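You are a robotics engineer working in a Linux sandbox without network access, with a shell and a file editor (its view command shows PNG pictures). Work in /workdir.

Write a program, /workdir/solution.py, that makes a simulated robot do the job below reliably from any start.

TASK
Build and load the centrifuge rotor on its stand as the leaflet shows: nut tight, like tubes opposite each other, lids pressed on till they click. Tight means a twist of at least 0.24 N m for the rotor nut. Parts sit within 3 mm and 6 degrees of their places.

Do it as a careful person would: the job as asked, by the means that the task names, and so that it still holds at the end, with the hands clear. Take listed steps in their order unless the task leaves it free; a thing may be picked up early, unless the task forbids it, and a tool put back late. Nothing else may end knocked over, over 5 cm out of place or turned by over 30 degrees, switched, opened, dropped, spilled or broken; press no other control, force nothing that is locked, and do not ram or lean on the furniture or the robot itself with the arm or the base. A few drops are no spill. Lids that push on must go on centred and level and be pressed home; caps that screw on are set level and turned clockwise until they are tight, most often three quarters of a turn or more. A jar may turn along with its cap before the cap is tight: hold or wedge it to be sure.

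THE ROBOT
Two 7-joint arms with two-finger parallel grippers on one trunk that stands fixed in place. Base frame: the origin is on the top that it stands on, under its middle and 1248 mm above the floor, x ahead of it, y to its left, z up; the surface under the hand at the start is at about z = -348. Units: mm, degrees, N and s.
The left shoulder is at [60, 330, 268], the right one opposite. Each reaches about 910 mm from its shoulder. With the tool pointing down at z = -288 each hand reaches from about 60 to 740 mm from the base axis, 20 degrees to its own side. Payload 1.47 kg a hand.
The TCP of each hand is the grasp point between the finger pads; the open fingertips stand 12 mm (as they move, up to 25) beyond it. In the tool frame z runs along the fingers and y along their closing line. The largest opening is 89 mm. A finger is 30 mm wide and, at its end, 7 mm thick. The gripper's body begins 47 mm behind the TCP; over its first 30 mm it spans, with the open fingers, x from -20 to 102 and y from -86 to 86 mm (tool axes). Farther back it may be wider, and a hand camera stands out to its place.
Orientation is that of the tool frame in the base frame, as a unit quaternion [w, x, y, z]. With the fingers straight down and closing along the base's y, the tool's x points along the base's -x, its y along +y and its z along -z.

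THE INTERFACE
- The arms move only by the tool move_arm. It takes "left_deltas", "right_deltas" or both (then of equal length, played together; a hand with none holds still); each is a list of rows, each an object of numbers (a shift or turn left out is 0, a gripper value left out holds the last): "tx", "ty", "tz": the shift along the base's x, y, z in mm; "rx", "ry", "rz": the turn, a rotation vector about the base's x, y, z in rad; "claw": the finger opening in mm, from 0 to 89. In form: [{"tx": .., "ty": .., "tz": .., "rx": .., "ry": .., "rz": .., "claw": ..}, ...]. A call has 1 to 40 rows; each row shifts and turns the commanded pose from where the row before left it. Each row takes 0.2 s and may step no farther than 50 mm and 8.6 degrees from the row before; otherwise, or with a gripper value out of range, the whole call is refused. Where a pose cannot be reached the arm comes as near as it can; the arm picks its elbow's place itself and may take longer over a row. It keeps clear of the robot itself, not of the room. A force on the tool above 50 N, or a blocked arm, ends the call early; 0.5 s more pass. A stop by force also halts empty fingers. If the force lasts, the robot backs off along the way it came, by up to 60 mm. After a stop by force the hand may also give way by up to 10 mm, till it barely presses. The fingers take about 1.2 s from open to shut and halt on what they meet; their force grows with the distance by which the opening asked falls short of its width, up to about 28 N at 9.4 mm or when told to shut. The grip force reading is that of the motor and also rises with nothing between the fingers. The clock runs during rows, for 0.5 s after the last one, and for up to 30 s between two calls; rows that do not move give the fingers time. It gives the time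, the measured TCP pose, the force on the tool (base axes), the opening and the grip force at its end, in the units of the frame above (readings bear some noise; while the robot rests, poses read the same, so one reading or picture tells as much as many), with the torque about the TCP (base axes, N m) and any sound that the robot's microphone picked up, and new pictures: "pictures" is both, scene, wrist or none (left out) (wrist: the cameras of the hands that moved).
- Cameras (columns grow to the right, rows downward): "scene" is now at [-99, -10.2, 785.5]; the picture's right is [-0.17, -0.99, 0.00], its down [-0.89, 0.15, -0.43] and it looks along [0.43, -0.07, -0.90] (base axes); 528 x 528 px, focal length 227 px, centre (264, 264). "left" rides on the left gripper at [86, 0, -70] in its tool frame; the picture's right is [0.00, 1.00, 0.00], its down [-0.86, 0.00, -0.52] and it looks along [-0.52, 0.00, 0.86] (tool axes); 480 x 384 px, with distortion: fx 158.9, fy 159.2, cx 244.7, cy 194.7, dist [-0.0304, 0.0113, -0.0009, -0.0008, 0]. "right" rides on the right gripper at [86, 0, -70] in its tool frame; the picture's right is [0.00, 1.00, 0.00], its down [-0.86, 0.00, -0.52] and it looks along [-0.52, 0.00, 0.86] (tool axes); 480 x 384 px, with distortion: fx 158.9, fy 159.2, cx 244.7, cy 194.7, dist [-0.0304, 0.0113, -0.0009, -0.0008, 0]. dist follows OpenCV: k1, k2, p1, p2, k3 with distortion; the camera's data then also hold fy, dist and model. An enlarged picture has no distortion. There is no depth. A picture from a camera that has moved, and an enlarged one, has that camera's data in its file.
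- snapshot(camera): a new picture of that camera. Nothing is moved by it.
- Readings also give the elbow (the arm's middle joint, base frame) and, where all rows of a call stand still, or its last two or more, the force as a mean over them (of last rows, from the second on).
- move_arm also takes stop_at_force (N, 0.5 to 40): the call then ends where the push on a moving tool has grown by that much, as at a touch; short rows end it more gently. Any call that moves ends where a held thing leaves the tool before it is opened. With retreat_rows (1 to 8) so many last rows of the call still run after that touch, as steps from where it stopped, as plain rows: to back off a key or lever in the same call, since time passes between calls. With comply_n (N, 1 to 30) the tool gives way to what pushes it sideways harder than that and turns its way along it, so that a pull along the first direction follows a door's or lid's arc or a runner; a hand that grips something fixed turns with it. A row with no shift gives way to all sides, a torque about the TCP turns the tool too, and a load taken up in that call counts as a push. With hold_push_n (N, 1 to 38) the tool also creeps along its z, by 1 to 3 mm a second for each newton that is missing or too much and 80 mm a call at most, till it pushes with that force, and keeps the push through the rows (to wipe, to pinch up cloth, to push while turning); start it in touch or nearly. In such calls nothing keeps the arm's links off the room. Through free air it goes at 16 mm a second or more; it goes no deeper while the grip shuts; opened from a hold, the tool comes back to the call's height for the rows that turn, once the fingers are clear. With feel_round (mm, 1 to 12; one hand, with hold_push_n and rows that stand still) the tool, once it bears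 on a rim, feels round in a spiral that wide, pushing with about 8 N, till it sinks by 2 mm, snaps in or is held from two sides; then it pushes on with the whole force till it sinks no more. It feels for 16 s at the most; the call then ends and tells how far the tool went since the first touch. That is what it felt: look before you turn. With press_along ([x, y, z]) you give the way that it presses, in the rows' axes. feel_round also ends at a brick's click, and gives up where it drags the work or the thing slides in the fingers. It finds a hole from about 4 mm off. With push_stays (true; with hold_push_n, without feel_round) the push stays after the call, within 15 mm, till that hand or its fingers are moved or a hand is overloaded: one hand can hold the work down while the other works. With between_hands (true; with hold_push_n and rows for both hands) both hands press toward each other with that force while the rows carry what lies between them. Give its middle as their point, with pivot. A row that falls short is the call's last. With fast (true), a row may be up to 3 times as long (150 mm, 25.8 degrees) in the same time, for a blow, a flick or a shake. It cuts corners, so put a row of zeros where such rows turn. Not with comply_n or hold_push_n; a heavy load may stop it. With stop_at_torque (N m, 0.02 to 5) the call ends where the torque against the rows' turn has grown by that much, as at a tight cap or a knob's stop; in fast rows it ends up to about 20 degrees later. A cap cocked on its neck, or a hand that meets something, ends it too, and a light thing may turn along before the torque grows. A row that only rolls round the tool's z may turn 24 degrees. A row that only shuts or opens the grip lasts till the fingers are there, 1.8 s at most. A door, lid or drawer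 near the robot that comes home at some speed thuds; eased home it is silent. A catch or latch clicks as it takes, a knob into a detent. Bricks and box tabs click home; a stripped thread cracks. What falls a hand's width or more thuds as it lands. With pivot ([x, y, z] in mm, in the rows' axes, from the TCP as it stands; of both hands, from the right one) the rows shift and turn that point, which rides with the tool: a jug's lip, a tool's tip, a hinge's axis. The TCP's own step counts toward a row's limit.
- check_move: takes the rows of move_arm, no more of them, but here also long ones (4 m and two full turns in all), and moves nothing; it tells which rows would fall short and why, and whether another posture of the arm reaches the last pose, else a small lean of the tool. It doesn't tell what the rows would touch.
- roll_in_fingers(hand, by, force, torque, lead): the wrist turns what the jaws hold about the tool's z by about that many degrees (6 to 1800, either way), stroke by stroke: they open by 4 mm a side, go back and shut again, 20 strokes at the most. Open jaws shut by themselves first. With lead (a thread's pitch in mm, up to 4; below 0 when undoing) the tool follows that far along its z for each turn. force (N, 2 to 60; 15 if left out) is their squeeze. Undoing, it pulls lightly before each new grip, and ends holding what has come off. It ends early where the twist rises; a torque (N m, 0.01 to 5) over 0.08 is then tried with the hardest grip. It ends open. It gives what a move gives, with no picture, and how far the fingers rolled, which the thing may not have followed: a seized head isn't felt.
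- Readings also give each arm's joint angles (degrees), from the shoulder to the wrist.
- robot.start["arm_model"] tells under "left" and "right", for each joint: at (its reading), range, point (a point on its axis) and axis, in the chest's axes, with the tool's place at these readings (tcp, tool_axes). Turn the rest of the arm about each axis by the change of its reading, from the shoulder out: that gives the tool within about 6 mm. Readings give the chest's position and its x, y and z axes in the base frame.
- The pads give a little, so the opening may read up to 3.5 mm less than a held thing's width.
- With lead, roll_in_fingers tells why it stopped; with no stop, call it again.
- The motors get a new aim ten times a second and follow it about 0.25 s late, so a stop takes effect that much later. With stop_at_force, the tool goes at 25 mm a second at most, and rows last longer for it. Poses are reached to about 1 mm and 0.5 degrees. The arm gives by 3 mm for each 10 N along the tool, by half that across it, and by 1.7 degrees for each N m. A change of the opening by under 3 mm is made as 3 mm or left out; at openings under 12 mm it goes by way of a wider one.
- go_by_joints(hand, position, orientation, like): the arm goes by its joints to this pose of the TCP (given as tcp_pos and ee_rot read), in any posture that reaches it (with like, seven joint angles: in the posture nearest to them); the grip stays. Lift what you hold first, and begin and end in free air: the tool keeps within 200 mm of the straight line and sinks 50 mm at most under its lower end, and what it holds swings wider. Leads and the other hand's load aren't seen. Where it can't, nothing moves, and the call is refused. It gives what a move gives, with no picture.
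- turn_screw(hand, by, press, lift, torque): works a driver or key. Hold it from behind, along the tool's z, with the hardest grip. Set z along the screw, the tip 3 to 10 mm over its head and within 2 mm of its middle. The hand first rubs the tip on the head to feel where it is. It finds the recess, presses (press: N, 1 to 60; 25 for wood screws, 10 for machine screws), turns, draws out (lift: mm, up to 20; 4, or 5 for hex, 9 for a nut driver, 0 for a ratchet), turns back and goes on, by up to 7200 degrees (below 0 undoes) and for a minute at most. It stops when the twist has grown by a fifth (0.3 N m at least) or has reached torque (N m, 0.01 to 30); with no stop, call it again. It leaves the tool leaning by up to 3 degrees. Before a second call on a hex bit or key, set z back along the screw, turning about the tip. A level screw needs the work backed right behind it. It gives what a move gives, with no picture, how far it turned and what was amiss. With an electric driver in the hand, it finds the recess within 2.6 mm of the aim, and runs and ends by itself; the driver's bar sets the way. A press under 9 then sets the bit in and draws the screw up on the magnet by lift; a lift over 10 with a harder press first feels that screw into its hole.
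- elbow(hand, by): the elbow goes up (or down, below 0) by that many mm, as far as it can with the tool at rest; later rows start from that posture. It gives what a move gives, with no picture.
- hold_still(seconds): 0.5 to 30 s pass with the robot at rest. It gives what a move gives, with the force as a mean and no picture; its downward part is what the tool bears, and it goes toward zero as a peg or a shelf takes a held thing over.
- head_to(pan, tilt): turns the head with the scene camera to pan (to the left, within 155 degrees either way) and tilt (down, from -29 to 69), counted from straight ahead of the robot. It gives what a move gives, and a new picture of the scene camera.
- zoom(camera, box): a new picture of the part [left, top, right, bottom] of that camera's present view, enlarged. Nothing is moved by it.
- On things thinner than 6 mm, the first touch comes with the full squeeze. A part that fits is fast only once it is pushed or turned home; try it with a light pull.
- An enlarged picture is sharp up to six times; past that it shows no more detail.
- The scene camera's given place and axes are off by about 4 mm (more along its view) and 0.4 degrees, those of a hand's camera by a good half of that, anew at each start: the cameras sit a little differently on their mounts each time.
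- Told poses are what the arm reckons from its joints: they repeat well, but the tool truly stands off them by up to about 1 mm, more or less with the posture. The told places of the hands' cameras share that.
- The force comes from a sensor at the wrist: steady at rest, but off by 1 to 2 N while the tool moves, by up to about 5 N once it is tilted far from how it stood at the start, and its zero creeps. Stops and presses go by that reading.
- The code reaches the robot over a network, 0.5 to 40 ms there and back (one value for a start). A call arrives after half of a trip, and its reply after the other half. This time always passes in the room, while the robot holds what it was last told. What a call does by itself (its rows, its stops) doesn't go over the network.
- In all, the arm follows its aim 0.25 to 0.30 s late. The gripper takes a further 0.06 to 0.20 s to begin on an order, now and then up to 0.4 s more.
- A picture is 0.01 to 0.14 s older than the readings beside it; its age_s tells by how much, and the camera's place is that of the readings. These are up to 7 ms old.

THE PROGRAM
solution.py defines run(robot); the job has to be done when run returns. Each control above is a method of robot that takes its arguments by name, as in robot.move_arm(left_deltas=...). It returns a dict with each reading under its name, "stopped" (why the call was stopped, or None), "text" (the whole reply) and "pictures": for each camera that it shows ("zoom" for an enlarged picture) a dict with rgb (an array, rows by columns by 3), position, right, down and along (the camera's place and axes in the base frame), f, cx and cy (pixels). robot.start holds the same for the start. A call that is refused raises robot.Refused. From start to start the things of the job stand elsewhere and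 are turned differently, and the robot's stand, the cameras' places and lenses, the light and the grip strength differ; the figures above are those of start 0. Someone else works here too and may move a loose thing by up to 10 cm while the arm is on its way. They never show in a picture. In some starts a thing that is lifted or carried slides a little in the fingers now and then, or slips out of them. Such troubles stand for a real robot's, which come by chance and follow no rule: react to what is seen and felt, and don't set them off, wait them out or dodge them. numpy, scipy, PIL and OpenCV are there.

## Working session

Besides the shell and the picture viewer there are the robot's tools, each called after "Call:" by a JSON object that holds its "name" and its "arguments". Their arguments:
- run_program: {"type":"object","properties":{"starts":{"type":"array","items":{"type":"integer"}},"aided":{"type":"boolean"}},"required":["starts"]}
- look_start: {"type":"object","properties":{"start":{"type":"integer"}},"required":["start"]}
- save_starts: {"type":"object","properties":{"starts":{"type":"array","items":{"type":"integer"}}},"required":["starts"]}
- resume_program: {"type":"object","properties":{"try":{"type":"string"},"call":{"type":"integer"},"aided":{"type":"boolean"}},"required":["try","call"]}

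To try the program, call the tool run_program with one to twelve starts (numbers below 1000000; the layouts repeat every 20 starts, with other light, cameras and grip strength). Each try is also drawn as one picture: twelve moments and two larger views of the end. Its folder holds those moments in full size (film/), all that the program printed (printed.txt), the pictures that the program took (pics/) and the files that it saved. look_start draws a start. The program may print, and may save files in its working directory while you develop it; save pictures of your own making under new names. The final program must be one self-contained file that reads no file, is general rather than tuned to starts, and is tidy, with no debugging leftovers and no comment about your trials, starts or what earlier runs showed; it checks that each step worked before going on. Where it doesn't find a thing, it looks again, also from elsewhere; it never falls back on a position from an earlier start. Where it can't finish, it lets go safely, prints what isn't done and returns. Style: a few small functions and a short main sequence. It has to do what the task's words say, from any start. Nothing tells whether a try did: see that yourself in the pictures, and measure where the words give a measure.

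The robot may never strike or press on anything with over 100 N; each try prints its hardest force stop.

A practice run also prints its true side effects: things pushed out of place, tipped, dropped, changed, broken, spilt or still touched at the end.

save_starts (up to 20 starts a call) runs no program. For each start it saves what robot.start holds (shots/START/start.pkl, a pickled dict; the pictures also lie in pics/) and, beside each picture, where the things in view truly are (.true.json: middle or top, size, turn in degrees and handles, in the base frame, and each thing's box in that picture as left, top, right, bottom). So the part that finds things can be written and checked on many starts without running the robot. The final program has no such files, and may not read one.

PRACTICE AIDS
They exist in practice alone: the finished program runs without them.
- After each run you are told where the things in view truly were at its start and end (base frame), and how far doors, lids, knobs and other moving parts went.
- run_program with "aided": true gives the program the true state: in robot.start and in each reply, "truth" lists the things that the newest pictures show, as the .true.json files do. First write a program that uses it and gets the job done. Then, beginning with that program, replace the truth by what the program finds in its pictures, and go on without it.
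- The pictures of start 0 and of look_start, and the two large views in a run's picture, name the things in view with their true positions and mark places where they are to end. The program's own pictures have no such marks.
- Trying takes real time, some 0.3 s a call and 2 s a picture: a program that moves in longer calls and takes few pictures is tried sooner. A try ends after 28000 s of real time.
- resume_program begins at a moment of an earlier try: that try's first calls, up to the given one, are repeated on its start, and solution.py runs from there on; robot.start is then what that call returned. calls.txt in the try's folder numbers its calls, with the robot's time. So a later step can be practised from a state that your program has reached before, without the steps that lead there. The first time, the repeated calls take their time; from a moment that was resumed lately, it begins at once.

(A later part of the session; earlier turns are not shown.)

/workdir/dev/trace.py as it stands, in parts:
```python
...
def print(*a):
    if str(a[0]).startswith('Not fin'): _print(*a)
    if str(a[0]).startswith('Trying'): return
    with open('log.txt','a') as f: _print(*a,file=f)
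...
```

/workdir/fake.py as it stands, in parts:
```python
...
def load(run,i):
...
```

View /workdir/view/m.png

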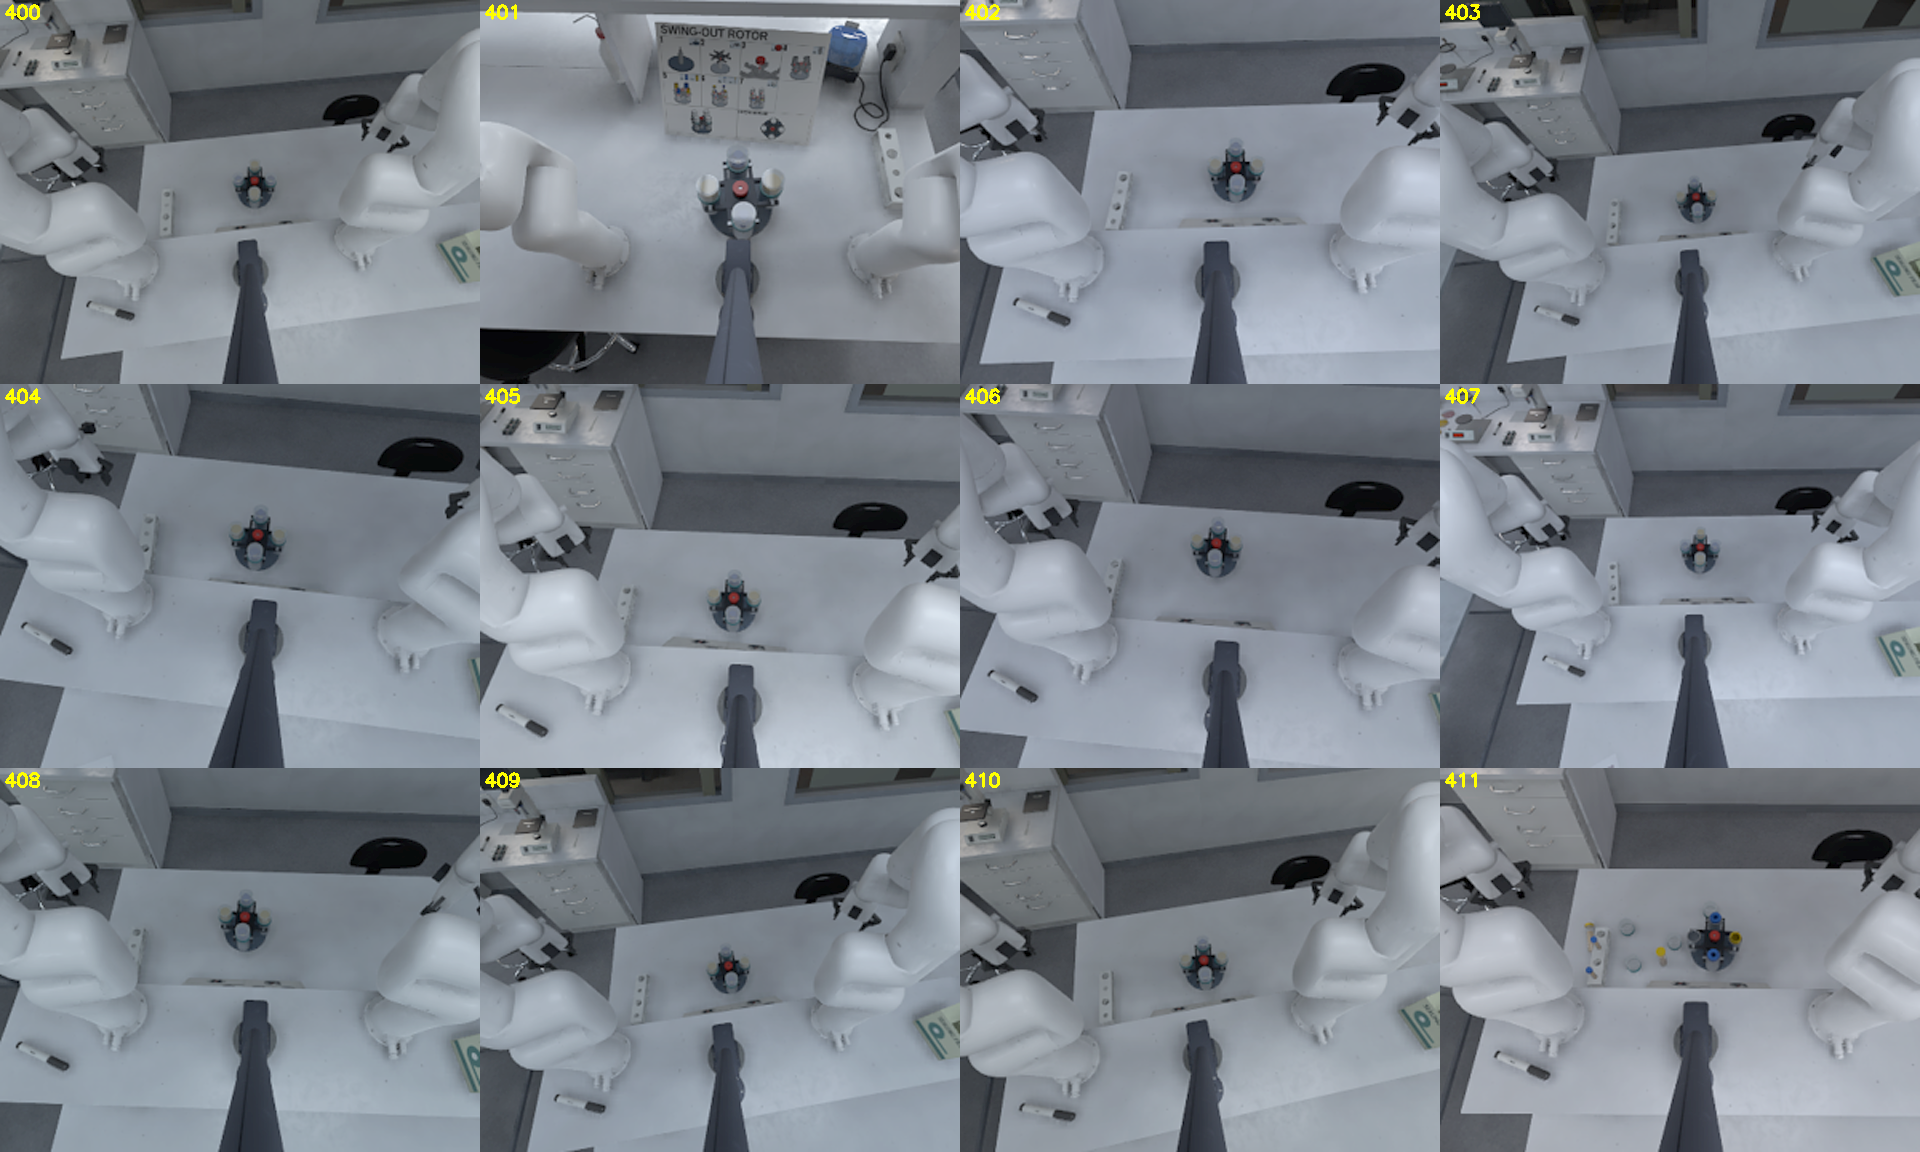

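```bash
cd /workdir; cmp solution.py final_v3.py && cmp solution.py runs/038_start411/solution.py && echo same; grep -c '#' solution.py; grep -n '#' solution.py; grep -n 'print(' solution.py; python3 - <<'E'
import glob,json,numpy as np,cv2
d='/workdir/runs/038_start411'
fs=sorted(glob.glob(d+'/pics/*_zoom.json'),key=lambda f:int(f.split('/')[-1].split('_')[0]))
P=[(f.split('/')[-1].split('_')[0],np.array(json.load(open(f))['position'])) for f in fs]
k=max(i for i,(n,p) in enumerate(P) if p[2]<-100 and np.linalg.norm(p[:2]-[278,431])<130 and i<len(P)-12)
print([(n,p.round().tolist()) for n,p in P[k-1:k+3]])
ims=[]
for n,p in P[k-1:k+3]:
    i=cv2.resize(cv2.imread(f'{d}/pics/{n}_zoom.png'),(480,384)); i=(255*(i/255)**0.7).astype(np.uint8); cv2.putText(i,n,(4,16),0,.6,(0,255,255),1); ims.append(i)
cv2.imwrite('/workdir/view/m.png',np.hstack(ims))
E
grep -h . runs/038_start4*/printed.txt | sort | uniq -c
```

```text
same
7
34:# ---------------------------------------------------------------- poses
92:# ---------------------------------------------------------------- the parts' shapes
283:# ---------------------------------------------------------------- pictures
531:# ---------------------------------------------------------------- the arms
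886:# ---------------------------------------------------------------- finding things
1181:# ---------------------------------------------------------------- picking up and putting down
1398:# ---------------------------------------------------------------- the job
1582:            print(f"Trying again: {setback}.")
1597:        print(f"Not finished: {trouble}. Still to be put on the rotor: {', '.join(left)}.")
[('501', [278.0, 516.0, -98.0]), ('503', [278.0, 517.0, -142.0]), ('517', [289.0, 468.0, 60.0]), ('524', [590.0, 6.0, -27.0])]
      1 Not finished: no wide adapter is to be seen. Still to be put on the rotor: wide adapter, slim tube, slim tube, wide tube, wide tube, lid, lid, lid, lid.
      3 Trying again: the bucket is turned.
      1 Trying again: the bucket slipped out of the fingers.
      2 Trying again: the lid is not where it was.
      1 Trying again: the slim adapter slipped out of the fingers.
      1 Trying again: the wide adapter slipped out of the fingers.
```

View /workdir/view/m.png

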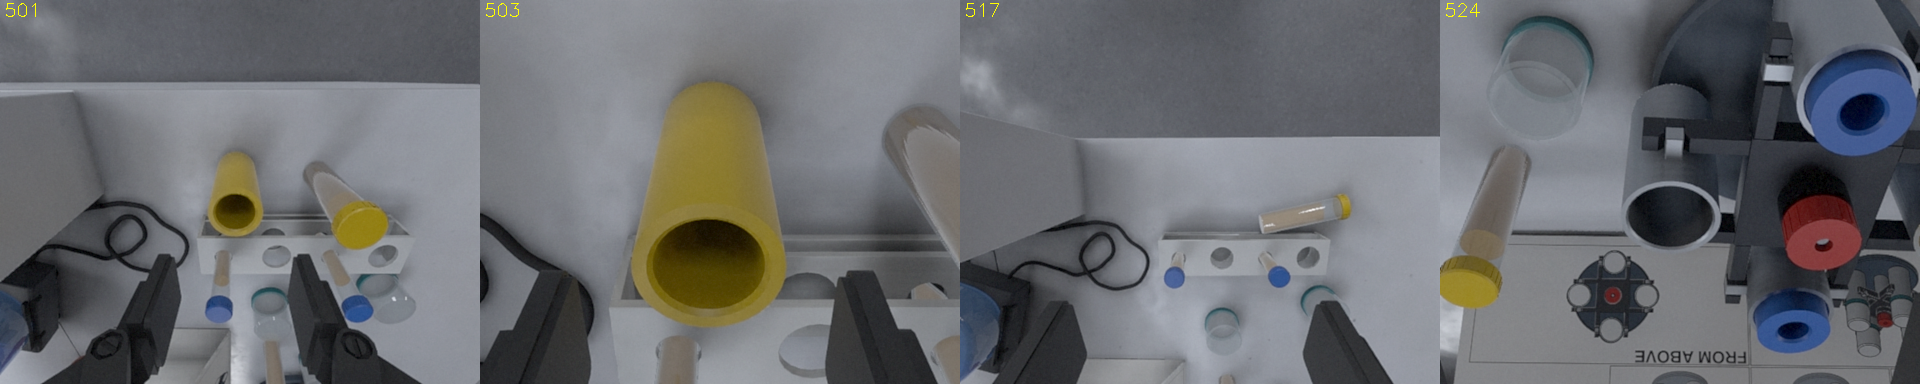

